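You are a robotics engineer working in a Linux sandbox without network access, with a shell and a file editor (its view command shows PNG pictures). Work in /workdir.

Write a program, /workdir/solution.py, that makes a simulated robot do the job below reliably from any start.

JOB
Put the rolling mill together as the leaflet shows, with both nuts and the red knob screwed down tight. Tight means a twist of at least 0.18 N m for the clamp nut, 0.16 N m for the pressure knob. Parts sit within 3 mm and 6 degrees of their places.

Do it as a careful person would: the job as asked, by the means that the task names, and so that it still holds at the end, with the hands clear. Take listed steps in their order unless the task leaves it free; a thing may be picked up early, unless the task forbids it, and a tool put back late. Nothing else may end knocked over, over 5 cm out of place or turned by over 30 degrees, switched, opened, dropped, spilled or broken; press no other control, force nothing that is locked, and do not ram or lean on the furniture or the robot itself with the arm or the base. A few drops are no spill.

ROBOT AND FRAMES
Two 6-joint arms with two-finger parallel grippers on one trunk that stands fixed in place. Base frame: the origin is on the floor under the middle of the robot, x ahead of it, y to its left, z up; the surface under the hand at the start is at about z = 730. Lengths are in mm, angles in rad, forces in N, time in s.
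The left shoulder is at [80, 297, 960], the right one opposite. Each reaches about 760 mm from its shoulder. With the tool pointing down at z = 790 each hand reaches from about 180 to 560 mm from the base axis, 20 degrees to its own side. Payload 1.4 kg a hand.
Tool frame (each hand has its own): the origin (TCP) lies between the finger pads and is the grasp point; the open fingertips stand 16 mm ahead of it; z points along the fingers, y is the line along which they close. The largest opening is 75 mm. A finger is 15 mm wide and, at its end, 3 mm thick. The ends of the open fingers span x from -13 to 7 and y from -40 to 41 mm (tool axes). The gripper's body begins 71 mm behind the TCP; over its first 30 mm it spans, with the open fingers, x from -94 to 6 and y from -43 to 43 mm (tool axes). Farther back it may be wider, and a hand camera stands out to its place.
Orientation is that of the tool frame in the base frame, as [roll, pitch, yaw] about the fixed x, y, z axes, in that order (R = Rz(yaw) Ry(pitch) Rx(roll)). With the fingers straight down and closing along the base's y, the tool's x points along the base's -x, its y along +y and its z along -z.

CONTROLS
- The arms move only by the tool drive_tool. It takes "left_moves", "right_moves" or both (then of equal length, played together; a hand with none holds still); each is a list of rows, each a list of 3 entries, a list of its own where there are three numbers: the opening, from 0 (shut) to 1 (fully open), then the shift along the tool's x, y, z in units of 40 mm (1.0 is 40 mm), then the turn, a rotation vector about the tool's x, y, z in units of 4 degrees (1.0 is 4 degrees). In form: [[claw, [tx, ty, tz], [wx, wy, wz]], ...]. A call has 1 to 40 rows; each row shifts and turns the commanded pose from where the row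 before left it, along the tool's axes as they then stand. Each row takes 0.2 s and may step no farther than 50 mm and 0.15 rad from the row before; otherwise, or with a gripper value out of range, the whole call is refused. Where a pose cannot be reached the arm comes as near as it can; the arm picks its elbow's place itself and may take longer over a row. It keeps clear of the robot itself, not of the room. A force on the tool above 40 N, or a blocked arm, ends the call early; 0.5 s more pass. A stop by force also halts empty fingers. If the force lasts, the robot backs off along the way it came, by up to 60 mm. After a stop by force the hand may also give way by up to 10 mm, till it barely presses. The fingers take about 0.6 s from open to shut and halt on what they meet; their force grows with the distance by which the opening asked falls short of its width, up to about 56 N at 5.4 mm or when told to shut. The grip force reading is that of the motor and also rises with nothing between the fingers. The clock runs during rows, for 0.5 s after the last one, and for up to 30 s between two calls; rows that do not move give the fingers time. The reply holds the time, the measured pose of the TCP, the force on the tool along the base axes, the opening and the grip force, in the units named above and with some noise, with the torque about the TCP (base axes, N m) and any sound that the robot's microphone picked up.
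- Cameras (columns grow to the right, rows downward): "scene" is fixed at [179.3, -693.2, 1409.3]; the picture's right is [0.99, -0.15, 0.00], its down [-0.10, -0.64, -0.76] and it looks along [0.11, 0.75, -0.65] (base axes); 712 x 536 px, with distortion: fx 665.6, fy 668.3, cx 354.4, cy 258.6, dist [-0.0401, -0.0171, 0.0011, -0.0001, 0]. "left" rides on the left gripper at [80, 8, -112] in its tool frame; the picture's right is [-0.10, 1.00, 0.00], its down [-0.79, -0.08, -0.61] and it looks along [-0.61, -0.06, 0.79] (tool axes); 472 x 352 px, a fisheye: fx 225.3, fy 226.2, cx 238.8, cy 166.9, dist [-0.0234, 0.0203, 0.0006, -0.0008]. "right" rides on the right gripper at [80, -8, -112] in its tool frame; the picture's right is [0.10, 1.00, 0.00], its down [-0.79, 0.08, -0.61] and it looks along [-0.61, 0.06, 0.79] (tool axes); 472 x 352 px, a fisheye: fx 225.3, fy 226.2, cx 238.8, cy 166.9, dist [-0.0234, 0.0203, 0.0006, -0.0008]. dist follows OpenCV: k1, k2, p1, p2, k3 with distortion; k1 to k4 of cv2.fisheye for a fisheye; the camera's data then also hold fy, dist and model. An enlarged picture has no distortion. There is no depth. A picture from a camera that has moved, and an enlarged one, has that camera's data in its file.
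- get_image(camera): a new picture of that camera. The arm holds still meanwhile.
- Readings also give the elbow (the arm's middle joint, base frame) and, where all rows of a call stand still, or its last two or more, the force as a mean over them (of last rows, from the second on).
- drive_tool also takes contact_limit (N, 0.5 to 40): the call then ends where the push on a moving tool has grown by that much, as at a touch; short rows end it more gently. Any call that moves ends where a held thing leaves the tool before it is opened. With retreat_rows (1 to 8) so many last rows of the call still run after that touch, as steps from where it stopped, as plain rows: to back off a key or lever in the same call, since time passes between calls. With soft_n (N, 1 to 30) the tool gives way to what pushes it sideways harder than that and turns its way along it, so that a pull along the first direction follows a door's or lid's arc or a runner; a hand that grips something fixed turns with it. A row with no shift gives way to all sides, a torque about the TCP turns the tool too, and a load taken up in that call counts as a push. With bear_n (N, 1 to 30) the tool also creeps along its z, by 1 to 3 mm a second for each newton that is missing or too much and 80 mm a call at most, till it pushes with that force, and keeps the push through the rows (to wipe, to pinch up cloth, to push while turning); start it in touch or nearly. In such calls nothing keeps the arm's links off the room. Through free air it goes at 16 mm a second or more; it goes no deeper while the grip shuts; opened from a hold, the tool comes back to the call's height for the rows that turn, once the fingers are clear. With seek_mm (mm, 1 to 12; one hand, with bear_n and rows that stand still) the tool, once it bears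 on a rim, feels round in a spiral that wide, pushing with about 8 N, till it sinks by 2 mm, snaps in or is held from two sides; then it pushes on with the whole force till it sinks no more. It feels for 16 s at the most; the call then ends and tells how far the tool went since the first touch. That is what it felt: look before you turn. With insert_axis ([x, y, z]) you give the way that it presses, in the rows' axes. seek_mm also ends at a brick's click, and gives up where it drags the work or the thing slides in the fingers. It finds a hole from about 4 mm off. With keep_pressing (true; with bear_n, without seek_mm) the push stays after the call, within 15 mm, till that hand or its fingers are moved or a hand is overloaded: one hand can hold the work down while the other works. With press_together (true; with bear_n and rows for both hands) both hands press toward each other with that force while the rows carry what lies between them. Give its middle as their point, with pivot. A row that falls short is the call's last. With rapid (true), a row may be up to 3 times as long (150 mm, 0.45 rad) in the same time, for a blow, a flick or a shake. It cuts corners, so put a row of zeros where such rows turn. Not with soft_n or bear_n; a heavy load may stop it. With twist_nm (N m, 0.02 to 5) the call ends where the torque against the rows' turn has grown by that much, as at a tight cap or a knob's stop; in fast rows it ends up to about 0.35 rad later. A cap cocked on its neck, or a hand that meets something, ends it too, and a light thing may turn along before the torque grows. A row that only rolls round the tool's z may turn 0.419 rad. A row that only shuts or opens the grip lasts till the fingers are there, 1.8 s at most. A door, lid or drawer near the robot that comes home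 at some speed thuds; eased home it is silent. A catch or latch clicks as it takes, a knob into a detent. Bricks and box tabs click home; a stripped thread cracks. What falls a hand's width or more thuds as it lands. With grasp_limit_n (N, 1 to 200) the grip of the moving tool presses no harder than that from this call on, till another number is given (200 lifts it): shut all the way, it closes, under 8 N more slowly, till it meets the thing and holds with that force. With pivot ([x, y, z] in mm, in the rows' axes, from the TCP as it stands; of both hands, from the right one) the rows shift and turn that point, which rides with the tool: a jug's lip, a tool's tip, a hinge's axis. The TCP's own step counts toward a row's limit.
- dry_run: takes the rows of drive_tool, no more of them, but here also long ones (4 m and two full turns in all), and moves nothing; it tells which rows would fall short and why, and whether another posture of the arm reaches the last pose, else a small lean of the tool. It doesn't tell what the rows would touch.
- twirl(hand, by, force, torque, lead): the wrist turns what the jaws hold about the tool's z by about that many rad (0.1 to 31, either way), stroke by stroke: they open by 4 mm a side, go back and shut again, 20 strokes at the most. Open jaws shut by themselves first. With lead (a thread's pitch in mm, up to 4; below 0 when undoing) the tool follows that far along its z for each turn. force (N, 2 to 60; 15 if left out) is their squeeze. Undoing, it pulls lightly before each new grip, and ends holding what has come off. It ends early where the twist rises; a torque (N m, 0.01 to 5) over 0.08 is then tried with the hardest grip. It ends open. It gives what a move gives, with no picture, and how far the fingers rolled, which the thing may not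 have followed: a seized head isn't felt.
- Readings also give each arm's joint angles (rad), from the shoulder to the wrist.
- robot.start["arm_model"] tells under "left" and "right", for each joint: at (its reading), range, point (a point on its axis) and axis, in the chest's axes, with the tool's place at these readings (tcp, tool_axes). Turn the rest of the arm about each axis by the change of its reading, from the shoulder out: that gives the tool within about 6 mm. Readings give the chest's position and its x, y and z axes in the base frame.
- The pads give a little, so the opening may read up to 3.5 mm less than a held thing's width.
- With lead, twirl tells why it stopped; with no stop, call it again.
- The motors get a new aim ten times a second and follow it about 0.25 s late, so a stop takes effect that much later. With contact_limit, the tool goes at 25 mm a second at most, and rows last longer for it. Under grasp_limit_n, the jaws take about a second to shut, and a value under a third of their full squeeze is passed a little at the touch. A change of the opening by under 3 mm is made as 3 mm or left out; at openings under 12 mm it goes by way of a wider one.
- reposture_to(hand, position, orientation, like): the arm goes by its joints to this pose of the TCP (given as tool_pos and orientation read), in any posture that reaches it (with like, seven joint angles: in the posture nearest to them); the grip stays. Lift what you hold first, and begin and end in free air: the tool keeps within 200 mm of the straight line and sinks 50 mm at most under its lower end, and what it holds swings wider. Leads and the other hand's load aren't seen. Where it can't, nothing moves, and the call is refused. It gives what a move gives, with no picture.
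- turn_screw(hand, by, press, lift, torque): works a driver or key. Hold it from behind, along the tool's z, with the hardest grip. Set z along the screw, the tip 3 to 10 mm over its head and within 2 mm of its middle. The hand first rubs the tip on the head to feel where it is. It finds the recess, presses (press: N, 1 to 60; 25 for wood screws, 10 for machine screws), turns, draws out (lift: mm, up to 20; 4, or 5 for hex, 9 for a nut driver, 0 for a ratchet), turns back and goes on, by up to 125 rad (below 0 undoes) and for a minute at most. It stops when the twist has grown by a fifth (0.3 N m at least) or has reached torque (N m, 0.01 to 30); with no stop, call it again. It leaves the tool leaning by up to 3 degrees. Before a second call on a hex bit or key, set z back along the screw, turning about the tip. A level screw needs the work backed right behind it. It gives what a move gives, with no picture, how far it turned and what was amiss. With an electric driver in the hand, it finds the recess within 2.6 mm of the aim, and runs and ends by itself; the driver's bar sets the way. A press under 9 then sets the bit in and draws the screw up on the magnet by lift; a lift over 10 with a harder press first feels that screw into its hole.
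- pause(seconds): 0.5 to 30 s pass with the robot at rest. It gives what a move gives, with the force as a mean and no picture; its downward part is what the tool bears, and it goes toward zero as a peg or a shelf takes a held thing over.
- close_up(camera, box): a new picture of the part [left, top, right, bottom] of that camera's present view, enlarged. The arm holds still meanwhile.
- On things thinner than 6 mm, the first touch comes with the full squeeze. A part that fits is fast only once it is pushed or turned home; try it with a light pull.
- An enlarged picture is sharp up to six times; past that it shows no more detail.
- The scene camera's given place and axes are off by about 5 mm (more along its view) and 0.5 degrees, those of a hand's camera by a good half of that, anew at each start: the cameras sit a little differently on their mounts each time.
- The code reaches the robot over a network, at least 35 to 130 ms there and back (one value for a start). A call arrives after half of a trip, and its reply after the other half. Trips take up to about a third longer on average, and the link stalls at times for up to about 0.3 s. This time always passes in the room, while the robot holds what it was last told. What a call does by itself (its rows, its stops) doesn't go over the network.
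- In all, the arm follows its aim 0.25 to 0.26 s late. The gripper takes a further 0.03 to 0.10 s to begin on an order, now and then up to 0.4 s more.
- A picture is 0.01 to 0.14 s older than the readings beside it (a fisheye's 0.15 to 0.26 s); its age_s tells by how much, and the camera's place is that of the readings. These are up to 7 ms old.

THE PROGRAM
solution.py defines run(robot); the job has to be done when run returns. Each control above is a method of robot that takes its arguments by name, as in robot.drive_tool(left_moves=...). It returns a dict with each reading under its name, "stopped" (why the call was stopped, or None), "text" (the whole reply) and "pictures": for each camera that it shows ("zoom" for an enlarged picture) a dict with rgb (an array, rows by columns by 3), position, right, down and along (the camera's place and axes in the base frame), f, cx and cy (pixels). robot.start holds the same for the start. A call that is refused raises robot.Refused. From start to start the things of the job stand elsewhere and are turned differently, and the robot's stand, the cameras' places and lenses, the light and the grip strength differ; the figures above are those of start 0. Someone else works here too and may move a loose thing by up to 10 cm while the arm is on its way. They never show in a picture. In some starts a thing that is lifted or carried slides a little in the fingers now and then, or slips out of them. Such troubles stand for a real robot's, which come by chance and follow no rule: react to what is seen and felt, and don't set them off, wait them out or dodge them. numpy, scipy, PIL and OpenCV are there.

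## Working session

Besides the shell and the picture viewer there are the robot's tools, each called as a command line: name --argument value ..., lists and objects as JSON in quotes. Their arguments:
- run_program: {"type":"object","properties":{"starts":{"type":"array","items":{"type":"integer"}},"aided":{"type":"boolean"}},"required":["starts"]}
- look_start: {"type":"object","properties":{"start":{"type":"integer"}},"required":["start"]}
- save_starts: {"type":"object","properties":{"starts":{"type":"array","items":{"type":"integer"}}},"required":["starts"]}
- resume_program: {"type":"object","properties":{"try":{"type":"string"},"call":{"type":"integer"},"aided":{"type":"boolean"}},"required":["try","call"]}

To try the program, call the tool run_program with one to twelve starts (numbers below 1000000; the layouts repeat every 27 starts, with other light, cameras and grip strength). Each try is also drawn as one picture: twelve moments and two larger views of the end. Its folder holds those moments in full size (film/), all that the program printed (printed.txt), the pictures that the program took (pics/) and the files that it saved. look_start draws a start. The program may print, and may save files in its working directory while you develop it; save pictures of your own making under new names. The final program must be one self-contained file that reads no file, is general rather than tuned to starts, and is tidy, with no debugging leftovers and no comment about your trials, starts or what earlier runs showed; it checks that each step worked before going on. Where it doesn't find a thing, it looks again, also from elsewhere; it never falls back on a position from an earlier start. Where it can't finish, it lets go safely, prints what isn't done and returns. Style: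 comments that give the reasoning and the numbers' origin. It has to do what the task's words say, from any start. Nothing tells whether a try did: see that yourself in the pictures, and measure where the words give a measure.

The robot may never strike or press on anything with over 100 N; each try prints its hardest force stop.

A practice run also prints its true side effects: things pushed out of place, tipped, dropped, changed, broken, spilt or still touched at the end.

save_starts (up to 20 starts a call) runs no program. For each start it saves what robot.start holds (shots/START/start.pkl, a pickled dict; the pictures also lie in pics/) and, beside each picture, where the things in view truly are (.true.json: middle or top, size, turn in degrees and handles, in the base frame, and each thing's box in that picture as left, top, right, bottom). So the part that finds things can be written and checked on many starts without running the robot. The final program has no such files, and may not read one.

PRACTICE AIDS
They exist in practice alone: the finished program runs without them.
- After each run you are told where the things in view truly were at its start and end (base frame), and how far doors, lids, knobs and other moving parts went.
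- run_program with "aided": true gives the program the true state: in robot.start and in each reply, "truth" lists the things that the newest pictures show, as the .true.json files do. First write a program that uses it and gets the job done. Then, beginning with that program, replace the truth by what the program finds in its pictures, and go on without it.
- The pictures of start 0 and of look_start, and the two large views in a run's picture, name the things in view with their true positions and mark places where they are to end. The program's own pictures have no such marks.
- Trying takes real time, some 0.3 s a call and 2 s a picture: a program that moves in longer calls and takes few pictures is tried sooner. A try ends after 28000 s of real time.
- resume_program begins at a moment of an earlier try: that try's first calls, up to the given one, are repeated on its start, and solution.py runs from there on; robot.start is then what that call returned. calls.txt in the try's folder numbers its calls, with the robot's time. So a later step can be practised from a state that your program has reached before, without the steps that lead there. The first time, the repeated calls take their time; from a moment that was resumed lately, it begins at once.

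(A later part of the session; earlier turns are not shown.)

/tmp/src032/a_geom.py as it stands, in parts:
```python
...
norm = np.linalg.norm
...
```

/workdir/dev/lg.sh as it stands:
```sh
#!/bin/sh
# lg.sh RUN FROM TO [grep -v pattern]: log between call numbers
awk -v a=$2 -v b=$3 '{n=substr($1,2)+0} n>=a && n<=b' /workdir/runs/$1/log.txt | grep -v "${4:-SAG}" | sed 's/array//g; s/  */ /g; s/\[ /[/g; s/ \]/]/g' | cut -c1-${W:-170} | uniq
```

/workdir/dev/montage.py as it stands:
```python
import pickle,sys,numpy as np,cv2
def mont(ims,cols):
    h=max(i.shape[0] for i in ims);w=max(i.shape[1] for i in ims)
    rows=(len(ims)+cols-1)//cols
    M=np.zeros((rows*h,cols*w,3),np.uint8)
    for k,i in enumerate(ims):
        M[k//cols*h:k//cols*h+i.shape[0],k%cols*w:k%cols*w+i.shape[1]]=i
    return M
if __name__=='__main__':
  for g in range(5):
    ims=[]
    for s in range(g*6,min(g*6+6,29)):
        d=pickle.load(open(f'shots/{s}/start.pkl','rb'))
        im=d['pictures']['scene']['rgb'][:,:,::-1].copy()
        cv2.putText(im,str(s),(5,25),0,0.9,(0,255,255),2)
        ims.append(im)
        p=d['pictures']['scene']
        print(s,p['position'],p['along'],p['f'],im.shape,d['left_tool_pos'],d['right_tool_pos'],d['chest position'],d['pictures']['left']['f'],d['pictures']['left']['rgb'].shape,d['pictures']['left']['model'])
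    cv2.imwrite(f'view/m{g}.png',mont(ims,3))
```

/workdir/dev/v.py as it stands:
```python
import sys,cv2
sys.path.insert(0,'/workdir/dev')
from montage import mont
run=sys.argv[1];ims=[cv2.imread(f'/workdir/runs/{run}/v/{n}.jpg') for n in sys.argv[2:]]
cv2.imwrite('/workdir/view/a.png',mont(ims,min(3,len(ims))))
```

View /workdir/view/a.png

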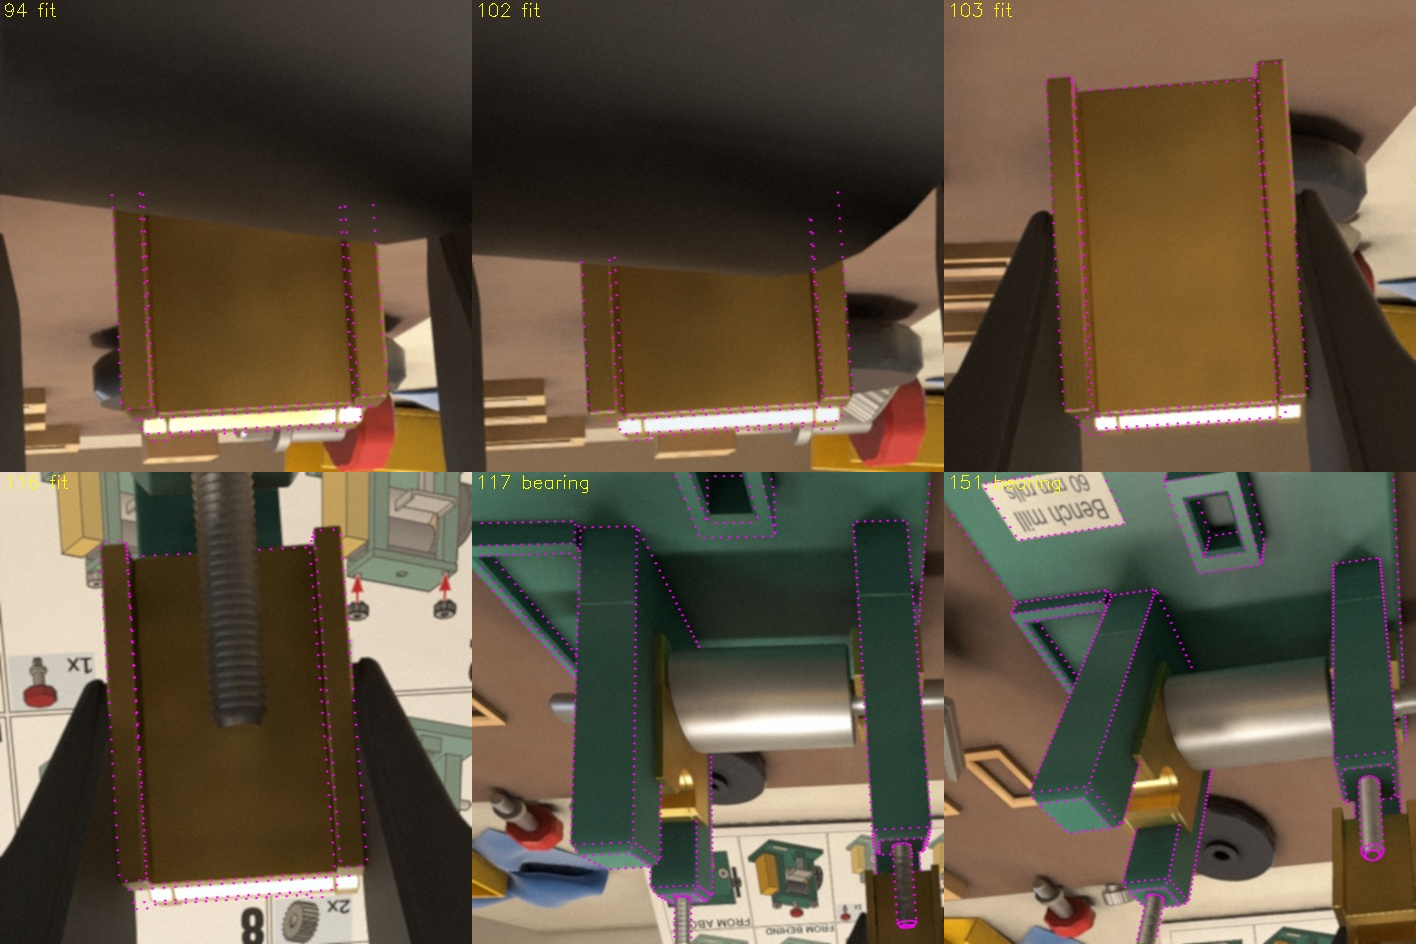

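```bash
cd /workdir && dev/lg.sh 032_start76 587 630 'SAG' | cut -c1-170; dev/lg.sh 032_start76 680 700 'SAG' | cut -c1-170; grep -n "class Part" -A42 src/*.py | cut -d- -f2- | cut -c1-150
```

```text
c587 fit #246 0.58 558.26 [0.5 2. -0.1 0.8 -0. 0.4]
c587 measure 0.58 558.26 [0.5 2. -0.1 0.8 0. 0.4] -0.08
c587 STEP 11 feed rest real 2390 cpu 251 sim 1346 {'drive_tool': 1667, 'close_up': 287}
c591 inspect #247
c591 inspect #248
c591 found [202. 269. 23.] 63.76 [('feed rest', ([204., 271., 23.]), ([0., 0., 1.]))] 2403
c591 route feed rest l tilt24 x[-0.7 -0.6 -0.4] w56+19 s0 @[191. 260. 55.] > l tilt23 x[-0.9 0. -0.4] w56+16 s12 @[-66. 0. 75.]
c593 fit #249 0.75 475.78 [-0.1 -2. -0.7 -0.1 0.2 -0.1]
c595 fit #250 0.77 475.81 [-0.2 1.8 1.2 -0.4 0.1 0.1]
c595 near [0.5 1.7 0.8]
c597 fit #251 0.77 472.99 [-0.2 -0. -0.3 0. 0.1 0.1]
c597 near [2.5 0.9 1.9]
c599 fit #252 0.78 472.51 [-0. -1.5 0.5 0.1 -0.1 -0.2]
c599 near [1. 0.1 0.4]
c600 width 55.60 55.80
c603 fit #253 0.80 468.43 [1.3 1. -0.6 0.1 -0.2 -0.1]
c606 fit #254 0.86 470.60 [-0.2 0.1 0.3 0.2 -0. -0.]
c607 bearing #255 0.57 847.63 [-1.3 0.3 -1.5 0.2 0.3 0.4]
c610 fit #256 0.82 468.25 [-0. 0. -0.1 -0.1 0.1 0.]
c611 bearing #257 0.57 809.79 [0.2 -0.6 0.5 -0.1 -0.1 -0.1]
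c611 lined up [0.2 -0.5 -0.8 -0.1 0.1 0.1] [-0.3 -2.1 -3. 0.7 0.8 0.1]
c612 advance 23.20 [-1. 0.7 14.6 0.1 0.2 0.]
c614 advance 23.20 [0.7 -0.1 8.2 -0.2 -0.6 0.4]
c616 advance 23.20 [1.3 0.2 5.6 0.3 -1. 1.2]
c617 advance 23.20 [0.9 0.4 5. 0.4 -1.5 0.6]
c617 jam [1.8 0.8 5.5 0.4 -1.5 0.6]
c620 fit #258 0.82 468.27 [-0.1 -0. 0.1 0. -0. -0.]
c621 bearing #259 0.57 792.47 [0.9 0.8 0.1 -0. -0. 0.2]
c621 lined up [-0.4 -0.6 -0.4 0.1 0. -0.2] [-1. -3.3 -1.8 0.1 1.3 0.8]
c622 advance 23.59 [-1.2 0.2 14.4 0.2 0.3 -0.1]
c624 advance 23.59 [0.4 -0.6 8.4 -0.3 -0.5 0.5]
c626 advance 23.59 [0.8 -0.2 5.7 0.2 -1. 1.1]
c627 advance 23.59 [0.6 -0.2 5.1 0.2 -1.4 0.8]
c627 jam [1.5 0.1 5.5 0.2 -1.4 0.8]
c630 fit #260 0.83 468.18 [0. 0. -0. 0. 0. -0.]
c680 SETBACK the feed rest does not go in
c683 route feed rest hand > l tilt22 x[-0.9 -0. -0.4] w56+16 s12 @[-66. -0. 76.]
c685 fit #276 0.86 470.76 [-0. -0. 0.1 0. -0.2 0.]
c686 bearing #277 0.56 844.97 [0. -0.8 -1.5 0.2 0.4 0.]
c689 fit #278 0.82 468.46 [0. 0.1 -0.1 0. 0.1 0.]
c690 bearing #279 0.56 808.20 [1. 0.4 0.6 -0.2 -0.2 -0.]
c690 lined up [-0.4 -1.4 -0.5 0.2 0. 0.] [-1. -5.2 -1.1 -0.7 1.6 0.3]
c692 fit #280 0.83 468.37 [0. -0. -0. -0. 0. 0.]
c693 bearing #281 0.61 805.76 [0.2 0.1 -0.1 0. -0. 0.]
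c693 lined up [-0.5 0.3 -0. 0. 0. -0.1] [-1.2 -5. -1.3 -1.2 1.7 0.7]
c694 advance 12.00 [-0.7 0.2 2.8 0.1 0.2 -0.2]
c695 advance 12.00 [1.4 -0.2 -1.1 0.1 -0.2 0.1]
c696 fit #282 0.84 444.43 [-0.3 0. 0.2 -0. -0.1 0.3]
c697 bearing #283 0.55 770.25 [-0.4 -0.6 -0.4 -0. 0. -0.]
c697 end [1.4 0.3 -0.8 0.1 -0.3 0.4]
c700 bearing #284 0.55 952.79 [-0.5 -0.3 0.7 -0. -0.2 -0.]
src/g_shop.py:64:class Part:
65-    """A part as it was last seen.  sure: from close by.  grip: its pose in the tool frame while it is held."""
66-
67-    def __init__(self, kind, T, sure=False):
68-        self.kind, self.T, self.sure, self.grip, self.seat = kind, T, sure, None, None
69-        self.spin, self.lodged = np.eye(4), None
70-
71-    def way_out(self):
72-        """Straight up, unless it got stuck on its way into a seat: then the rest of that way."""
73-        if self.lodged is None:
74-            return LIFT
75-        way = self.lodged.way + self.lodged.T[:3, 3] - self.T[:3, 3]
76-        return way[way @ unit(self.lodged.way[0]) > 3] if way[0] @ unit(self.lodged.way[0]) > 3 else LIFT
77-
78-    def refit(self, view, T, prior, reach, tries=()):
79-        """Its pose near T by a view, with match and edge length.  A round part's spin only matters for
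80-        finding its teeth or lobes again, so it is kept apart from the pose that the hand goes by."""
81-        found, match, length = follow_up(view, self.kind.shape, T @ self.spin, prior, reach, [U @ self.spin for U in tries])
82-        note('fit', view, [(self.kind.shape, found)], match, length, offset(self.kind.nearest(found, T), T))
83-        T = self.kind.nearest(found, T)
84-        self.spin = inv(T) @ found
85-        return T, match, length
86-
87-
88-class Shop:
89-    def __init__(self, robot):
90-        self.robot = robot
91-        self.arms = left, right = Arm(robot, 'left'), Arm(robot, 'right')
92-        left.partner, right.partner = right, left
93-        self.parts, self.scenery, self.hunches = [], [], []
94-
95-    def things(self, without=()):
96-        return self.scenery + [(p.kind.shape, p.T) for p in self.parts if p.grip is None and p not in without]
97-
98-    def obstacles(self, arm, without=(), alone=False, extra=()):
99-        """All that the arm must keep off; alone leaves out the other arm, which can be moved away."""
100-        # Fingertips may come closer to the ground than to other things: its height is sure, and a touch is harmless.
101-        things = [(shape, shifted(T, -2 * Z) if shape in (TABLE, MAT) else T) for shape, T in self.things(without)]
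102-        things += [(BENCH, arm.base), *extra]
103-        if alone:
104-            return Obstacles(things)
105-        other = arm.partner
106-        centres, radii = other.link_balls(other.q)
```

```bash
cd /workdir && python dev/v.py 032_start38 437 439 444; dev/lg.sh 032_start53 524 590 'SAG\|fit #\|near\|lined\|advance\|inspect #' | cut -c1-250; echo; W=260 dev/lg.sh 032_start30 445 790 'SAG\|fit #\|lined\|advance\|inspect #\|bearing' | cut -c1-230
```

```text
c524 measure 0.86 383.61 [-0.1 0.8 0.1 -0.1 0. 0.2] -0.26
c524 STEP 9 gear guard real 2250 cpu 257 sim 1269 {'drive_tool': 1532, 'close_up': 293}
c524 route gear guard l tilt44 x[0.2 0.7 -0.7] w28+22 s0 @[-124. -64. 52.] > l tilt45 x[0.4 0.6 0.7] w28+22 s0 @[40. 280. 54.]
c532 width 27.20 28.00
c545 route gear guard l tilt29 x[-0.4 -0.8 0.5] w28+22 s0 @[52. 296. 41.] > l tilt60 x[-0.2 -0.4 -0.9] w28+22 s0 @[33. 267. 73.]
c553 width 26.50 28.00
c565 route gear guard l tilt15 x[-0.8 0.5 -0.3] w52+22 s0 @[52. 273. 71.] > l tilt15 x[-0. 1. -0.3] w52+16 s0 @[0. -87. 83.]
c573 width 51.00 51.80
c576 SETBACK the gear guard is the other way round
c577 route gear guard hand > l tilt15 x[-0.3 0.9 -0.3] w52+22 s0 @[-106. -164. 70.]
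c587 route gear guard r tilt44 x[-0.2 0.7 0.7] w52+22 s0 @[-105. -161. 60.] > r tilt45 x[0. -0.7 -0.7] w52+22 s0 @[-110. -158. 28.]

c445 measure 0.82 340.47 [0.4 -0.3 0.2 -0.5 0.2 0.1] 1.37
c445 STEP 7 steel gear real 1839 cpu 221 sim 1080 {'drive_tool': 1223, 'close_up': 249, 'reposture_to': 1}
c449 found [82. 30. 19.] 37.91 [('steel gear', ([82., 29., 19.]), ([-0.2, -0. , 1.]))] 1874
c449 route gear guard l tilt15 x[-0.9 0.3 -0.3] w52+22 s0 @[9. -149. 50.] > l tilt15 x[-1. 0. -0.3] w52+22 s0 @[-24. 150. 50.]
c453 near [1. 1.2 0.9]
c455 near [2.1 0.5 0.8]
c457 near [0.8 0.4 1.4]
c458 width 51.10 51.80
c470 route steel gear l tilt2 x[-0.4 0.9 0.] w14+22 s0 @[80. 32. 29.] > l tilt15 x[-0.5 0.8 -0.3] w14+22 s0 @[-113. -164. 27.]
c474 near [9.9 30. 40.3]
c476 near [10. 28.4 40.3]
c478 near [9.8 27.4 39.9]
c478 SETBACK the hand did not get round the steel gear
c483 found [-125. -102. 19.] 37.91 [('steel gear', ([-153., -108., 8.]), ([-0.1, -1. , -0.]))] 2292
c487 found [72. 26. 15.] 37.91 [('steel gear', ([59., 23., 19.]), ([-0.4, 0. , 0.9]))] 2370
c487 route steel gear l tilt16 x[-1. 0.1 -0.1] w37+22 s0 @[61. 21. 26.] > l tilt12 x[-0.9 -0.4 -0.2] w37+22 s0 @[-98. -149. 26.]
c491 near [20.6 18. 6.]
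c493 near [19.9 17.3 9.1]
c495 near [19.5 16.6 9.]
c495 SETBACK the hand did not get round the steel gear
c500 found [59. 23. 19.] 37.91 [] 2665
c504 found [59. 23. 19.] 129.91 [('gear guard', ([131., 25., 14.]), ([-0., 1., -0.]))] 2689
c508 found [-153. -108. 8.] 37.91 [('steel gear', ([-172., -104., 3.]), ([0.3, -0.9, 0.]))] 2708
c508 route steel gear r tilt29 x[-0.8 0.3 0.5] w37+22 s0 @[-173. -105. 15.] > r tilt45 x[-0. -0.7 -0.7] w37+16 s0 @[-0. -76. 55.]
c513 near [2. 0.7 0.6]
c515 near [0.9 0.2 0.]
c516 width 32.90 37.20
c530 end [0.7 -1.2 0.6 -0.2 -0.1 -0.5]
c533 end [0.5 -0.6 0.4 -0.5 -0. -0.6]
c538 measure 0.85 389.67 [0.6 -0.8 -0.1 -0.1 0. -0.3] 0.07
c538 STEP 8 steel gear real 2816 cpu 435 sim 1426 {'drive_tool': 1899, 'close_up': 293, 'reposture_to': 1}
c542 found [164. -328. 10.] 60 [('pressure knob', ([167., -306., 8.]), ([-0.9, -0.4, -0.]))] 2828
c547 found [44. 156. 10.] 60 [('hand wheel', ([74., 167., 14.]), ([0.3, -1. , -0.]))] 2848
c551 found [56. 204. 10.] 60 [('hand wheel', ([75., 172., 14.]), ([0.2, -1. , 0.]))] 2865
c555 found [24. 364. 10.] 60 [] 2877
c560 found [-168. -236. 10.] 60 [('clamp nut', ([-167., -229., 2.]), ([-0.8, -0.1, 0.7]))] 2894
c565 found [308. -172. 10.] 60 [] 2914
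c570 found [-40. -300. 10.] 60 [] 2931
c575 found [256. -176. 10.] 60 [] 2953
c580 found [-108. -308. 10.] 60 [] 2970
c584 found [60. -300. 10.] 60 [] 2984
c588 found [48. -232. 10.] 60 [] 2998
c592 found [248. -460. 10.] 60 [] 3008
c597 found [100. 204. 10.] 60 [('hand wheel', ([75., 172., 14.]), ([0.3, -1. , 0.]))] 3028
c602 found [-4. -248. 10.] 60 [('bridge plate', ([-37., -246., 12.]), ([-0., 0., 1.]))] 3045
c607 found [-80. 272. 10.] 60 [] 3060
c612 found [-132. -348. 10.] 60 [] 3070
c650 survey 15 missing ['steel gear'] 59 3161
c655 found [64. 12. 10.] 60 [] 3192
c660 found [-64. -204. 10.] 60 [('bridge plate', ([-37., -246., 10.]), ([-0., 0., 1.]))] 3212
c664 found [348. -392. 10.] 60 [] 3221
c669 found [-104. 152. 10.] 60 [('feed rest', ([-99., 139., 32.]), ([0., -0., 1.]))] 3240
c674 found [304. -172. 10.] 60 [] 3264
c679 found [164. -332. 10.] 60 [('pressure knob', ([166., -302., 8.]), ([-0.9, -0.4, -0.]))] 3286
c684 found [64. 208. 10.] 60 [('hand wheel', ([75., 171., 14.]), ([0.2, -1. , -0.1]))] 3307
c689 found [-168. -248. 10.] 60 [('clamp nut', ([-167., -229., 2.]), ([-0.8, -0.1, 0.7]))] 3329
c694 found [40. 152. 10.] 60 [('hand wheel', ([75., 170., 14.]), ([0.2, -1. , -0.1]))] 3353
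c698 found [256. -176. 10.] 60 [] 3370
c703 found [-64. -248. 10.] 60 [('bridge plate', ([-37., -247., 12.]), ([-0., -0., 1.]))] 3386
c708 found [164. -4. 10.] 60 [] 3404
c712 found [-44. -160. 10.] 60 [('clamp nut', ([-39., -145., 8.]), ([-0., 0., 1.]))] 3419
c717 found [40. -300. 10.] 60 [] 3443
c722 found [80. 56. 10.] 60 [] 3461
c726 found [104. -8. 10.] 60 [('steel gear', ([59., 25., 19.]), ([0., -0., 1.])), ('gear guard', ([133., 22., 16.]), ([-0., 1., -0.]))] 3476
c730 found [59. 25. 19.] 37.91 [('steel gear', ([58., 27., 19.]), ([0., 0., 1.]))] 3498
c730 route steel gear l tilt32 x[-1. -0.1 -0.2] w37+14 s0 @[61. 31. 29.] > l tilt30 x[0.2 1. -0.1] w37+16 s0 @[-7. -68. 94.]
c734 near [0.9 5.6 9.4]
c736 near [3.1 11.3 14.9]
c738 near [2.2 3.5 6.8]
c740 near [2.3 4. 2.4]
c742 near [1. 2.8 0.2]
c743 width 32.60 37.20
c766 end [0.4 -2.2 0.2 -0.5 -0.1 -0.4]
c769 end [0.3 -0.6 0.5 -0.7 -0.1 -0.2]
c774 measure 0.84 40.26 [0.5 -0.9 -0. -0.7 0. -0.2] 0.05
c776 measure 0.00 0.00 [0. 0. 0. 0. 0. 0.] 0.00
c779 measure 0.47 373.05 [0.5 0.7 0.4 0.7 0. -1.9] -1.04
c782 measure 0.64 413.21 [0. -0.2 0.2 -0.2 0. -0.1] -0.77
c784 measure 0.85 560.23 [0.1 -1.3 0.3 0. 0. -0.4] -0.40
c784 STEP 9 gear guard real 3748 cpu 566 sim 2143 {'drive_tool': 2569, 'close_up': 412, 'reposture_to': 1}
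c788 found [133. 22. 16.] 76.63 [('gear guard', ([135., 22., 14.]), ([-0., 1., -0.]))] 3762
c788 route gear guard l tilt20 x[-0.9 -0.4 -0.3] w52+22 s0 @[162. 25. 30.] > l tilt20 x[-0.9 0.2 -0.3] w52+22 s0 @[-96. -143. 29.]
```

View /workdir/view/a.png

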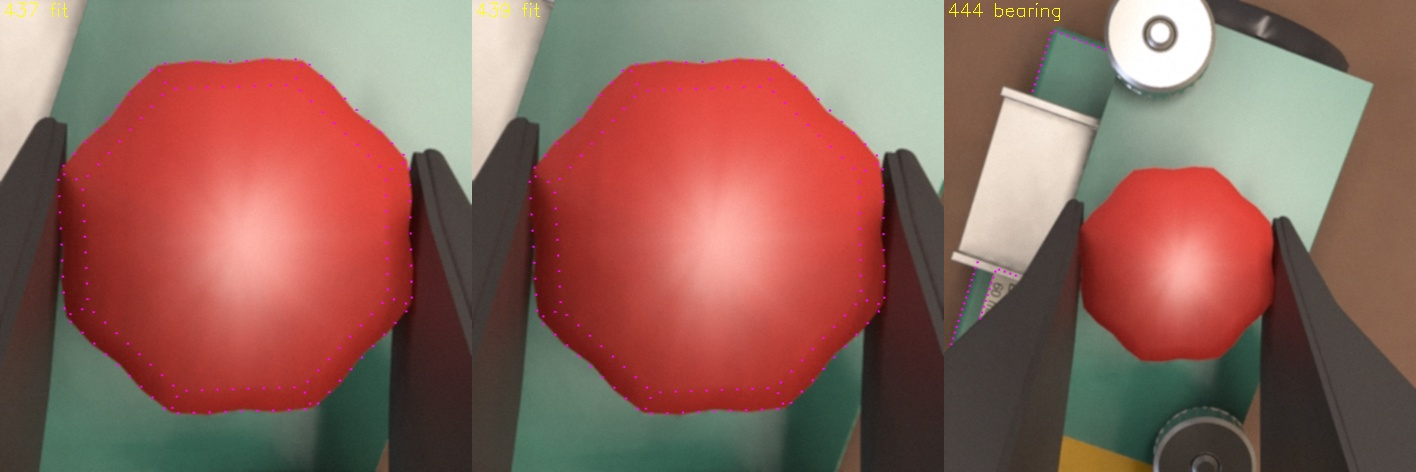

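```bash
cd /workdir && dev/lg.sh 032_start30 458 504 'SAG' | cut -c1-130; sed -n 458,480p runs/032_start30/calls.txt | tr '\n' ';'; grep -n "crease\|CREASE" src/a_geom.py src/b_view.py | head
```

```text
c458 width 51.10 51.80
c461 fit #187 0.88 688.72 [-0.1 -0.1 0.2 -0.1 -0.1 -0.2]
c465 fit #188 0.84 688.70 [-0.2 0. 0.1 0.1 -0. -0.]
c465 lined up [-0.8 -0.4 -0.4 0.2 0.2 -0.] [0.4 -1.6 -3.9 -8.1 -34.9 -22.]
c466 advance 7.60 [-0.6 0.5 0.7 0.1 0.3 0.1]
c470 fit #189 0.85 682.57 [0.1 0.5 -0.3 0.2 0.1 0.4]
c470 route steel gear l tilt2 x[-0.4 0.9 0.] w14+22 s0 @[80. 32. 29.] > l tilt15 x[-0.5 0.8 -0.3] w14+22 s0 @[-113. -164. 27.]
c472 fit #190 0.65 534.11 [-9.4 -3.5 -0.7 -0.2 0.6 -2.]
c474 fit #191 0.65 533.72 [-0.5 -0.6 -2.3 1. -2.9 -0.8]
c474 near [9.9 30. 40.3]
c476 fit #192 0.67 533.75 [-0.6 1.2 0.2 0.6 -1.8 -0.7]
c476 near [10. 28.4 40.3]
c478 fit #193 0.67 535.89 [0.7 0.7 -0.8 1.3 -4.4 1.]
c478 near [9.8 27.4 39.9]
c478 SETBACK the hand did not get round the steel gear
c483 inspect #194
c483 inspect #195
c483 found [-125. -102. 19.] 37.91 [('steel gear', ([-153., -108., 8.]), ([-0.1, -1. , -0.]))] 2292
c487 inspect #196
c487 inspect #197
c487 found [72. 26. 15.] 37.91 [('steel gear', ([59., 23., 19.]), ([-0.4, 0. , 0.9]))] 2370
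c487 route steel gear l tilt16 x[-1. 0.1 -0.1] w37+22 s0 @[61. 21. 26.] > l tilt12 x[-0.9 -0.4 -0.2] w37+22 s0 @[-98. -149. 26.]
c489 fit #198 0.00 0.00 [0. 0. 0. -0. 0. -0.]
c491 fit #199 0.00 0.00 [0. 0. 0. -0. 0. -0.]
c491 near [20.6 18. 6.]
c493 fit #200 0.00 0.00 [0. 0. 0. -0. 0. -0.]
c493 near [19.9 17.3 9.1]
c495 fit #201 0.00 0.00 [0. 0. 0. -0. 0. -0.]
c495 near [19.5 16.6 9.]
c495 SETBACK the hand did not get round the steel gear
c500 inspect #202
c500 inspect #203
c500 found [59. 23. 19.] 37.91 [] 2665
c504 inspect #204
c504 inspect #205
c504 found [59. 23. 19.] 129.91 [('gear guard', ([131., 25., 14.]), ([-0., 1., -0.]))] 2689
458 1148.0 s drive_tool;459 1149.0 s drive_tool;460 1151.5 s drive_tool;461 1151.6 s close_up;462 1159.6 s drive_tool;463 1162.0 s drive_tool;464 1167.9 s drive_tool;465 1168.0 s close_up;466 1170.3 s drive_tool;467 1171.4 s drive_tool;468 1172.8 s drive_tool;469 1175.7 s drive_tool;470 1175.8 s close_up;471 1213.8 s drive_tool;472 1214.0 s close_up;473 1217.5 s drive_tool;474 1217.7 s close_up;475 1222.8 s drive_tool;476 1222.9 s close_up;477 1228.1 s drive_tool;478 1228.3 s close_up;479 1230.6 s drive_tool;480 1246.0 s drive_tool;
```

```bash
cd /workdir && python dev/v.py 032_start30 189 190 191 196 199 204; python - <<'E'
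import cv2
im=cv2.imread('/workdir/view/a.png');cv2.imwrite('/workdir/view/a.png',cv2.resize(im,None,fx=.8,fy=.8))
E
sed -n 106,200p src/g_shop.py
```

```text
        centres, radii = other.link_balls(other.q)
        hand = apply(other.tool(), [(-44, 0, -70), (-10, 0, -10), (30, 0, -120), (84, 0, -118), (-44, 0, -130)])
        return Obstacles(things, (np.vstack([centres, hand]), np.r_[radii, 85, 52, 35, 32, 45]))

    def back_out(self, arm):
        """Leaves a cramped place by the way that was kept for that."""
        while arm.way_out:
            arm.follow(arm.line(arm.way_out.pop(0), 7, partly=True), 0 if arm.way_out else 3)

    def travel(self, arm, goal):
        """Moves an arm, and what it holds, to joint angles by a free way."""
        self.back_out(arm)
        arm.regain_aim()
        arm.base = arm.usual_base
        load = None if arm.held is None else apply(arm.held.grip, arm.held.kind.shape.skin)
        obstacles = self.obstacles(arm, extra=[(LOW_THINGS, HERE)])

        def clearance(q):
            return obstacles.arm_clearance(arm, q, arm.opening, load, cap=60)

        out, back = runway(arm, arm.q, clearance), runway(arm, goal, clearance)[::-1]
        way = find_way(out[-1], back[0], clearance)
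        arm.follow(np.vstack([*out[1:], paced(way, 45 if load is None else 32), *back[1:], goal]))

    def park(self, arm):
        """Folds an arm up over its own end of the bench."""
        home = np.array([0.25 * arm.side, -0.35, 1.35, 1.35, 0, 0])
        if joint_distance(arm.q, home) > 40:
            self.travel(arm, home)

    def go_see(self, arm, target, distances, slant=20.0, unlike=(), part=None):
        """Takes an arm to a good place for seeing a point; unlike lists sight directions to keep away from."""
        q, sight, cost = viewpoints(arm, target, distances, slant)
        cost += joint_distance(q, arm.q) / 500
        for direction in unlike:
            cost += 4 * np.exp(-np.arccos(np.clip(sight @ direction, -1, 1)) / 0.35)
        obstacles = self.obstacles(arm)
        blockers = [thing for thing in self.things([part]) if thing[0] not in (TABLE, MAT)] + [(BENCH, arm.base)]
        points = None if part is None else apply(part.T, part.kind.shape.skin[::len(part.kind.shape.skin) // 30])
        best = (np.inf, None)
        for k in np.argsort(cost)[:600]:
            if cost[k] >= best[0]:
                break
            eye, hidden = arm.camera(q[k])[:3, 3], 0
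            if points is not None:
                hidden = np.any([s.hides(apply(inv(T), eye), apply(inv(T), points)) for s, T in blockers], 0).mean()
            if cost[k] + 12 * hidden < best[0] and obstacles.arm_clearance(arm, q[k], arm.opening) >= 28:
                best = (cost[k] + 12 * hidden, k)
        if best[1] is None:
            raise Setback(f'the {arm.name} camera cannot get a sight there')
        self.travel(arm, q[best[1]])
        return sight[best[1]]

    # -- getting one's bearings

    def get_bearings(self):
        """Finds the frame, then each camera's place on its hand and each arm's true joint angles."""
        for arm in self.arms:
            arm.base = arm.usual_base = pose(p=[0, 0, -730 + TABLE_Z])
        # Until things have been seen, all the table is taken to be piled as high as the frame.
        self.scenery = [(Shape([box(170, 1000, -900, 900, -60, 150), box(590, 1000, -900, 900, 150, 260)], step=900), HERE)]
        for arm in self.arms[::-1]:
            self.park(arm)
        base = inv(self.find_frame()) @ self.arms[0].base
        unseen = Shape([box(-205, 260, -540, 590, TABLE_Z, 115), prism([(205, 0), (355, 265), (460, 0)], -290, 290)], step=900)
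        self.scenery = [(TABLE, HERE), (MAT, HERE), (WALL, HERE), (FRAME, HERE), (unseen, HERE)]
        for k, arm in enumerate(self.arms):
            for waiting in self.arms[k:]:
                waiting.base = waiting.usual_base = waiting.rough_base = base
            self.calibrate_arm(arm)
            self.park(arm)
            base = arm.base

    def find_frame(self):
        """The frame is the largest green thing; its edges tell it from the bridge plate and the leaflet."""
        for x, y in ((420, 60), (420, -160), (420, 280), (540, 60), (300, 60)):
            arm = self.arms[y < 0]
            target = np.array([x, y, 0.0])
            self.go_see(arm, target, (480, 420), slant=25)
            view = arm.look(target + box(-170, 170, -220, 220, 0, 0))
            _, _, stats, middles = cv2.connectedComponentsWithStats(grown(view.greens(), 1).astype(np.uint8))
            best = (0.5, None)
            for k in 1 + np.argsort(-stats[1:, cv2.CC_STAT_AREA])[:3]:
                centre = view.on_level(middles[k], 35)
                if stats[k, cv2.CC_STAT_AREA] < 3000 * view.scale(centre) ** 2:
                    continue
                tries = [fit(FRAME, T, [view], stiffness(20, 5), (5, 3, 2, 1))[0] for yaw in range(-40, 41, 4)
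                         for T in slide_into_place(FRAME, pose(rot_z(yaw), centre - [0, 0, 35]), view, 45)]
                rough = max(tries, key=lambda T: edge_match(FRAME, T, view)[0], default=pose(p=centre))
                best = max(best, sight_frame(view, rough, 60), key=lambda found: found[0])
                if best[1] is not None:
                    break
            self.park(arm)
            if best[1] is not None:
                R = best[1][:3, :3]
```

View /workdir/view/a.png

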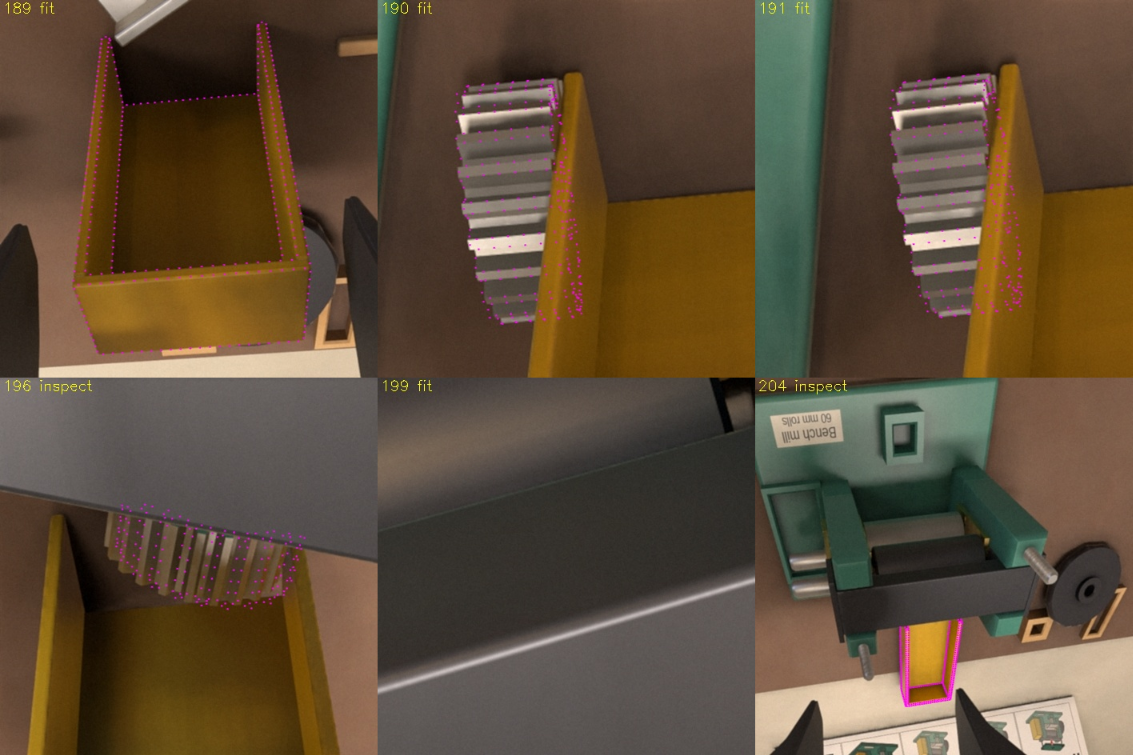

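```bash
cd /workdir && OMP_NUM_THREADS=1 python - <<'E'
import pickle,numpy as np
np.set_printoptions(precision=1,suppress=True)
for n in (188,189,190,191,194,196,198):
    d=pickle.load(open(f'runs/032_start30/v/{n}.pkl','rb'))
    B=dict((k,T) for k,T in d['blockers'] if k in('body','f1','f-1'))
    print(n,B['body'][:3,3],B['body'][:3,2],np.linalg.norm(B['f1'][:3,3]-B['f-1'][:3,3]),[(k,T[:3,3]) for k,T in d['items']])
E
sed -n 60,175p src/f_plan.py; grep -n "def runway" -A28 src/e_room.py
```

```text
188 [-23.2 149.5  55.9] [ 0.3  0.  -1. ] 51.10000000000001 [('gear guard', array([-20.6, 149.4,  58.3]))]
189 [-33.6 149.3  98.8] [ 0.3  0.  -1. ] 74.40000000000005 [('gear guard', array([-19.9, 150.5,  50.4]))]
190 [100.1  28.2 104. ] [ 0.1  0.  -1. ] 51.399999999999984 [('steel gear', array([72.4, 25.1, 17.9]))]
191 [ 97.5  26.3 101.8] [ 0.1  0.  -1. ] 51.400000000000006 [('steel gear', array([71.9, 24.6, 15.6]))]
194 [-102.3 -101.5  102.6] [-0.3 -0.2 -0.9] 51.400000000000006 [('steel gear', array([-153. , -108.4,    8.1]))]
196 [ 73.8   3.5 102.1] [ 0.2  0.3 -1. ] 51.40000000000001 [('steel gear', array([58.7, 23. , 18.6]))]
198 [35.5 33.3 59. ] [ 0.1  0.3 -1. ] 57.70000000000002 [('steel gear', array([58.7, 23. , 18.6]))]

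def lowest_point(tools, widths):
    return (tools[..., 2, :3] @ GRIPPER_CORNERS.T).min(-1) + tools[..., 2, 3] - abs(tools[..., 2, 1]) * widths / 2


def odd_grips(kind, T, arms, obstacles):
    """Grips a little askew of the listed ones, found by trial for a place where none of those gets at the part."""
    tools, widths, costs = grips_of(kind)
    tools, rng, found = kind.twins[:, None] @ tools, np.random.default_rng(0), []
    # Shifts (mm) and turns (rad) along the tool's axes that each spoil a grip about as much.
    leeway = np.array([2, 2, 1.2, 0.12, 0.15, 0.2])

    def trial(k, twin, grip, change):
        tool = tools[twin, grip] @ turned(pose(p=(change * leeway)[:3]), rot((change * leeway)[3:]), 8 * Z)
        room, cost = 6.0, costs[grip] + change @ change / 2
        for q in arms[k].reach(np.array([shifted(T @ tool, by) for by in (0 * Z, LIFT[-1])])):
            room = min(room, 100 * joint_room(q) - 5)
            room = obstacles[k].arm_clearance(arms[k], q, min(widths[grip] + 14, FULL_OPENING), cap=room)
        return room + 2 * min(room, 3) - cost, (k, twin, grip), change, (tool, widths[grip], cost + 2)

    seeds = np.argwhere([(joint_room(arm.reach(T @ tools)) > 0) & (lowest_point(T @ tools, widths) > TABLE_Z - 20) for arm in arms])
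    trials = [trial(*seed, np.zeros(6)) for seed in rng.permutation(seeds)[:600]]
    for survivors, changes in ((60, 15), (25, 40), (12, 60)):
        trials = sorted(trials, key=lambda t: -t[0])[:survivors]
        for i, _ in itertools.product(range(len(trials)), range(changes)):
            changed = trial(*trials[i][1], trials[i][2] + rng.normal(size=6) * rng.uniform(0.1, 0.7))
            trials[i] = max(trials[i], changed, key=lambda t: t[0])
        found += [t[3] for t in trials]
    return [np.array(column) for column in zip(*found)]


def square_grid(reach, step):
    line = np.arange(-(reach // step), reach // step + 1) * step
    return np.stack(np.meshgrid(line, line), -1).reshape(-1, 2)


def stations_on(corners, step):
    """Points along a broken line, the corners among them."""
    return np.vstack([corners[0]] + [np.linspace(a, b, 1 + math.ceil(norm(b - a) / step))[1:]
                                     for a, b in zip(corners, corners[1:])])


class Stop:
    """A pose at which a part is taken or left, with the cost of every grip there for both arms.

    Costs start as what the joints alone say; check() adds what things in the way say.
    A part that is let go at a slant tips to another stop, and goes on from there."""

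    def __init__(self, kind, T, arms, obstacles, grips, failures, way=LIFT, slides=(0,), seat=None, toll=0.0, goal=False,
                 tips_to=None):
        self.kind, self.T, self.arms, self.obstacles, self.grips = kind, T, arms, obstacles, grips
        self.seat, self.toll, self.goal, self.tips_to, self.moves = seat, toll, goal, tips_to, {}
        self.way, self.slides = (seat.way, range(0, seat.slide + 1, 6)) if seat else (way, slides)
        tools = T @ kind.twins[:, None] @ grips[0]
        floor = min(ground_level(T[:3, 3]), apply(T, kind.shape.hull)[:, 2].min()) - 1 - self.slides[-1]
        hopeful = (lowest_point(tools, grips[1]) > floor) & (tools[..., 2, 2] < 0.1)
        tools, self.cost = tools[hopeful], np.full((2,) + hopeful.shape, np.inf, np.float32)
        lifted = tools.copy()
        lifted[:, :3, 3] += self.way[-1]
        cost = 1.2 * (1 + tools[:, 2, 2])
        # A pose within some 20 mm and 0.4 rad of one that has failed is likely to fail as well.
        for failed in failures:
            shift, turn = norm(tools[:, :3, 3] - failed[:3, 3], axis=1), norm(tools[:, :3, :3] - failed[:3, :3], axis=(1, 2))
            cost += 6 * np.exp(-(shift / 20) ** 2 - (turn / 0.4) ** 2 / 2)
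        for k, arm in enumerate(arms):
            room = np.minimum(joint_room(arm.reach(tools)), joint_room(arm.reach(lifted)))
            self.cost[k][hopeful] = np.where(room > 0.07, cost + 0.12 / np.maximum(room, 0.07), np.inf)

    def clearance(self, k, tool, offsets, opening):
        arm, room = self.arms[k], 10.0
        for by in offsets:
            q = arm.reach(shifted(tool, by))
            room = self.obstacles[k].arm_clearance(arm, q, opening, cap=room) if joint_room(q) > 0.05 else -1
            if room < 2:
                break
        return room

    def check(self, k, twin, grip):
        tool, width = self.T @ self.kind.twins[twin] @ self.grips[0][grip], self.grips[1][grip]
        best = (np.inf, None)
        for slide in self.slides:
            end = slide * Z
            corners = [end] + [corner for corner in self.way if not slide or corner[2] > slide]
            carried = self.clearance(k, tool, stations_on(corners, 10), width)
            if carried < 2:
                continue
            # Coming to a part takes more room than letting go of it.
            for spare in (16, 7) if self.seat else (22, 14, 9):
                opening = min(width + spare, FULL_OPENING)
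                for back in (-50 * tool[:3, 2], unit(self.way[0]) * 50):
                    offsets = stations_on([end, end + back], 10)
                    room = self.clearance(k, tool, offsets, opening)
                    if room >= 2 and self.passes_part(tool, offsets - end, opening):
                        extra = 5 / carried + 5 / room - 1 + slide / 8 + (3 if self.seat else 12) / spare
                        best = min(best, (extra, Move(self, self.arms[k], tool, width, opening, back, slide)),
                                   key=lambda option: option[0])
                        break
            if best[0] < 1.5 + slide / 8:
                break
        self.cost[k, twin, grip] += best[0]
        self.moves[k, twin, grip] = best[1]

    def cramped(self):
        """Whether there are fewer than four grips to choose from."""
        keys = np.argwhere(np.isfinite(self.cost))
        for key in map(tuple, keys[np.argsort(self.cost[tuple(keys.T)])][:1000]):
            if key not in self.moves:
                self.check(*key)
            if self.moves[key] and sum(map(bool, self.moves.values())) >= 4:
                return False
        return True

    def passes_part(self, tool, offsets, opening):
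        centres, radii = gripper_balls(opening)
        centres = apply(inv(self.T), apply(tool, centres) + offsets[:, None])
        return (self.kind.shape.distance(centres.reshape(-1, 3)).reshape(centres.shape[:2]) - radii).min() > 0.5
74:def runway(arm, q, clearance, margin=24.0):
75-    """Joint angles along a straight run that leads from a cramped pose out into the open."""
76-    T, room = arm.tool(q), clearance(q)
77-    best = (room, [q])
78-    for way in (Z, -T[:3, 2], unit(1.01 * Z - T[:3, 2]), *(unit(Z + side) for side in (X, -X, Y, -Y))):
79-        path = [q]
80-        while best[0] < margin and len(path) < 16:
81-            path = path + [arm.reach(shifted(T, 8 * len(path) * way))]
82-            now = clearance(path[-1]) if joint_room(path[-1]) > 0.02 else -np.inf
83-            if now < min(room - 1, 8):
84-                break
85-            if now > best[0] + 1:
86-                best = (now, path)
87-    return best[1]
88-
89-
90-def find_way(start, goal, clearance, margin=24.0):
91-    """Corners of a free way through joint space: straight if that will do, else by two random trees."""
92-    ends = [(q, clearance(q) - 1.5) for q in (start, goal)]
93-
94-    def free(a, b):
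95-        length, done = joint_distance(a, b) + 1e-9, 0.0
96-        while done < length:
97-            q = a + (b - a) * done / length
98-            # The margin shrinks near the ends, which may be close to things.
99-            spare = clearance(q) - min(margin, *(room + 0.15 * joint_distance(q, end) for end, room in ends))
100-            if spare < 0:
101-                return False
102-            done += 10 + 0.7 * spare
```

```bash
cd /workdir; W=220 dev/lg.sh 032_start31 342 390 'SAG\|inspect #\|bearing\|lined\|advance'; echo; W=220 dev/lg.sh 032_start69 746 785 'SAG\|inspect #\|bearing\|lined\|advance'; echo;  W=220 dev/lg.sh 032_start69 545 600 'SAG\|inspect #\|bearing\|fit #\|near'
```

```text
c342 fit #130 0.75 200.64 [-0.2 0.1 0.5 0.7 -0.3 0.5]
c342 measure 0.75 200.64 [-0.1 0.1 0.2 0.7 -0.3 0.5] -0.33
c342 STEP 5 dimpled roller real 1520 cpu 161 sim 816 {'drive_tool': 1036, 'close_up': 174}
c346 found [-75. 432. 8.] 86.71 [('dimpled roller', ([-85., 424., 17.]), ([-0.2, 0. , 1.]))] 1536
c346 route dimpled roller l tilt34 x[-0.8 -0.5 -0.2] w34+14 s0 @[-87. 417. 23.] > l tilt21 x[0.1 1. -0.2] w34+16 s0 @[-2. 6. 92.]
c348 fit #133 0.71 445.21 [1.2 -0.5 -7.8 0.7 -0.8 -0.2]
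c350 fit #134 0.73 443.07 [-0.2 0.9 -0. -0. 0. 0.2]
c350 near [3.9 1.2 1.8]
c352 fit #135 0.75 437.51 [-0.2 0.8 -0.6 -0. 0. 0.2]
c352 near [6.2 1.3 6.7]
c354 fit #136 0.75 437.38 [0.3 -0.1 0.5 0.1 -0.1 -0.]
c354 near [6. 1.2 6.5]
c356 fit #137 0.75 437.40 [0.1 0.1 -0.5 0. -0. 0.]
c356 near [6.1 1.1 6.6]
c356 SETBACK the hand did not get round the dimpled roller
c361 found [-76. 432. 9.] 86.71 [('dimpled roller', ([-83., 422., 8.]), ([-0.7, 0. , 0.7]))] 1590
c361 route dimpled roller l tilt1 x[-0.8 -0.7 0.] w34+22 s0 @[-86. 419. 16.] > l tilt30 x[-0. 1. -0.] w34+7 s0 @[-4. 4. 93.]
c363 fit #140 0.72 465.69 [-1.5 1.8 1.8 0.9 -1. 0.]
c365 fit #141 0.74 463.88 [0.9 0.2 -0.2 0.2 -0.2 -0.2]
c365 near [0.4 3.2 5.]
c367 fit #142 0.80 417.00 [-0.6 -0.2 -0.5 -0.3 0.3 -0.]
c367 near [1.3 2.4 9.4]
c369 fit #143 0.80 417.19 [0.5 0. 0.3 -0. 0. -0.1]
c369 near [0.7 3.6 9.7]
c371 fit #144 0.79 421.86 [0. -0.5 0.1 0.1 -0.1 -0.1]
c371 near [1.7 2.8 4.4]
c371 SETBACK the hand did not get round the dimpled roller
c376 found [-75. 431. 10.] 86.71 [('dimpled roller', ([-84., 424., 8.]), ([-0.2, -0. , 1.]))] 1641
c376 route dimpled roller l tilt20 x[-0.8 -0.6 0.2] w34+22 s0 @[-96. 416. 16.] > l tilt47 x[-0.2 1. 0.2] w34+7 s6 @[-6. 14. 92.]
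c378 fit #147 0.74 472.17 [-2.6 -0.2 3.3 -0.3 0.3 0.2]
c380 fit #148 0.74 469.12 [0.4 -1.1 0.5 -0.2 0.2 -0.1]
c380 near [0.7 0.4 0.8]
c382 fit #149 0.83 391.07 [1.1 -0.2 -0.7 0.5 -0.5 -0.]
c382 near [3.3 0.1 0.]
c384 fit #150 0.81 396.94 [-0.5 0.5 0.4 -0. 0. 0.2]
c384 near [0.4 0.1 0.5]
c385 width 33.60 34
c388 fit #151 0.80 393.67 [0.3 0.3 0.1 0.3 -0.4 -0.1]

c746 fit #321 0.86 377.62 [0.3 -0.4 -0.4 -0. -0.5 -0.3]
c746 measure 0.86 377.62 [0. -0.4 -0.2 -0. -0.5 -0.3] 0.35
c746 STEP 12 bridge plate real 3433 cpu 394 sim 1798 {'drive_tool': 2454, 'close_up': 392}
c751 found [-35. -244. 3.] 78.62 [('bridge plate', ([-38., -247., 11.]), ([-0., -0., 1.]))] 3452
c751 route bridge plate l tilt15 x[-0. 1. -0.3] w58+17 s0 @[-38. -245. 19.] > l tilt15 x[-0. 1. -0.3] w58+16 s0 @[-0. 2. 135.]
c754 fit #324 0.95 473.05 [2.8 -3.3 3.3 -0.2 -0.3 -0.2]
c756 fit #325 0.95 479.29 [1. 0.5 0.3 0.1 -0.1 0.2]
c756 near [4.4 2.4 3.7]
c758 fit #326 0.95 472.99 [0.3 0.3 0.6 -0.1 -0. -0.]
c758 near [0.5 1.5 0.9]
c760 fit #327 0.94 476.18 [-1.2 -1. -1.1 0.1 0.1 -0.1]
c760 near [6.1 5.2 4.9]
c762 fit #328 0.95 466.67 [0.9 0.5 1.3 -0. -0.1 0.]
c762 near [0.1 1.3 3.9]
c764 fit #329 0.95 478.65 [0.6 1.2 -0.7 0. 0.1 0.1]
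c764 near [7.2 3. 7.7]
c764 SETBACK the hand did not get round the bridge plate
c770 found [-34. -249. 15.] 78.62 [('bridge plate', ([-38., -247., 11.]), ([-0., 0., 1.]))] 3528
c770 route bridge plate l tilt45 x[-0. 0.7 -0.7] w58+17 s0 @[-38. -258. 17.] > l tilt45 x[-0. 0.7 -0.7] w58+16 s0 @[0. -11. 133.]
c773 fit #332 0.94 484.54 [2.9 -0.3 2.8 -0.3 -0.4 0.]
c775 fit #333 0.95 476.20 [0.8 0.2 0.7 -0. -0.1 0.]
c775 near [0.6 0.1 0.]
c777 fit #334 0.91 401.57 [-1.1 -0. -0.2 0.1 0.1 0.]
c777 near [2.3 1.2 0.8]
c779 fit #335 0.91 402.28 [-0.1 -0.6 1.1 -0. -0.1 -0.1]
c779 near [1.7 0. 1.3]
c780 width 57.70 58
c783 fit #336 0.90 400.55 [-0. -0.3 -0.3 -0. -0.1 -0.2]
c785 fit #337 0.91 399.12 [-0.1 0. 0.1 -0. -0.2 -0.1]

c545 measure 0.83 389.10 [0.6 -0.5 0.2 0.1 0. -0.4] -0.63
c545 STEP 9 gear guard real 2424 cpu 267 sim 1299 {'drive_tool': 1696, 'close_up': 292}
c545 route gear guard l tilt0 x[-0.9 0.5 0.] w52+22 s0 @[-124. 133. 50.] > l tilt0 x[-0. 1. 0.] w52+22 s0 @[-110. 124. 51.]
c555 width 51.10 51.80
c562 lined up [0.1 -3.2 -2.5 -4.8 -0.5 1.3] [0.1 -1.1 -3.6 -29.9 24.6 30.1]
c563 advance 5.20 [1.5 -1.7 0.8 -0.3 -0.2 0.2]
c567 route gear guard l tilt1 x[-0. -1. -0.] w52+22 s0 @[-109. 117. 46.] > l tilt0 x[-0. 1. -0.] w52+16 s0 @[0. -72. 59.]
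c577 width 51.10 51.80
c584 SETBACK the left arm cannot follow a straight line there
c586 route gear guard hand > l tilt4 x[0. 1. 0.1] w52+22 s0 @[-120. 9. 48.]
c590 lined up [-1.2 1.5 -0.5 1.2 0.2 -0.2] [0.7 -1.4 -4.2 8.2 0.8 4.2]
c591 advance 7.44 [0.5 1.1 0.4 0.2 -0.1 0.1]
c595 route gear guard l tilt1 x[0. 1. 0.] w52+22 s0 @[-120. 9. 46.] > l tilt0 x[-0. 1. -0.] w52+16 s0 @[0. -72. 59.]
```

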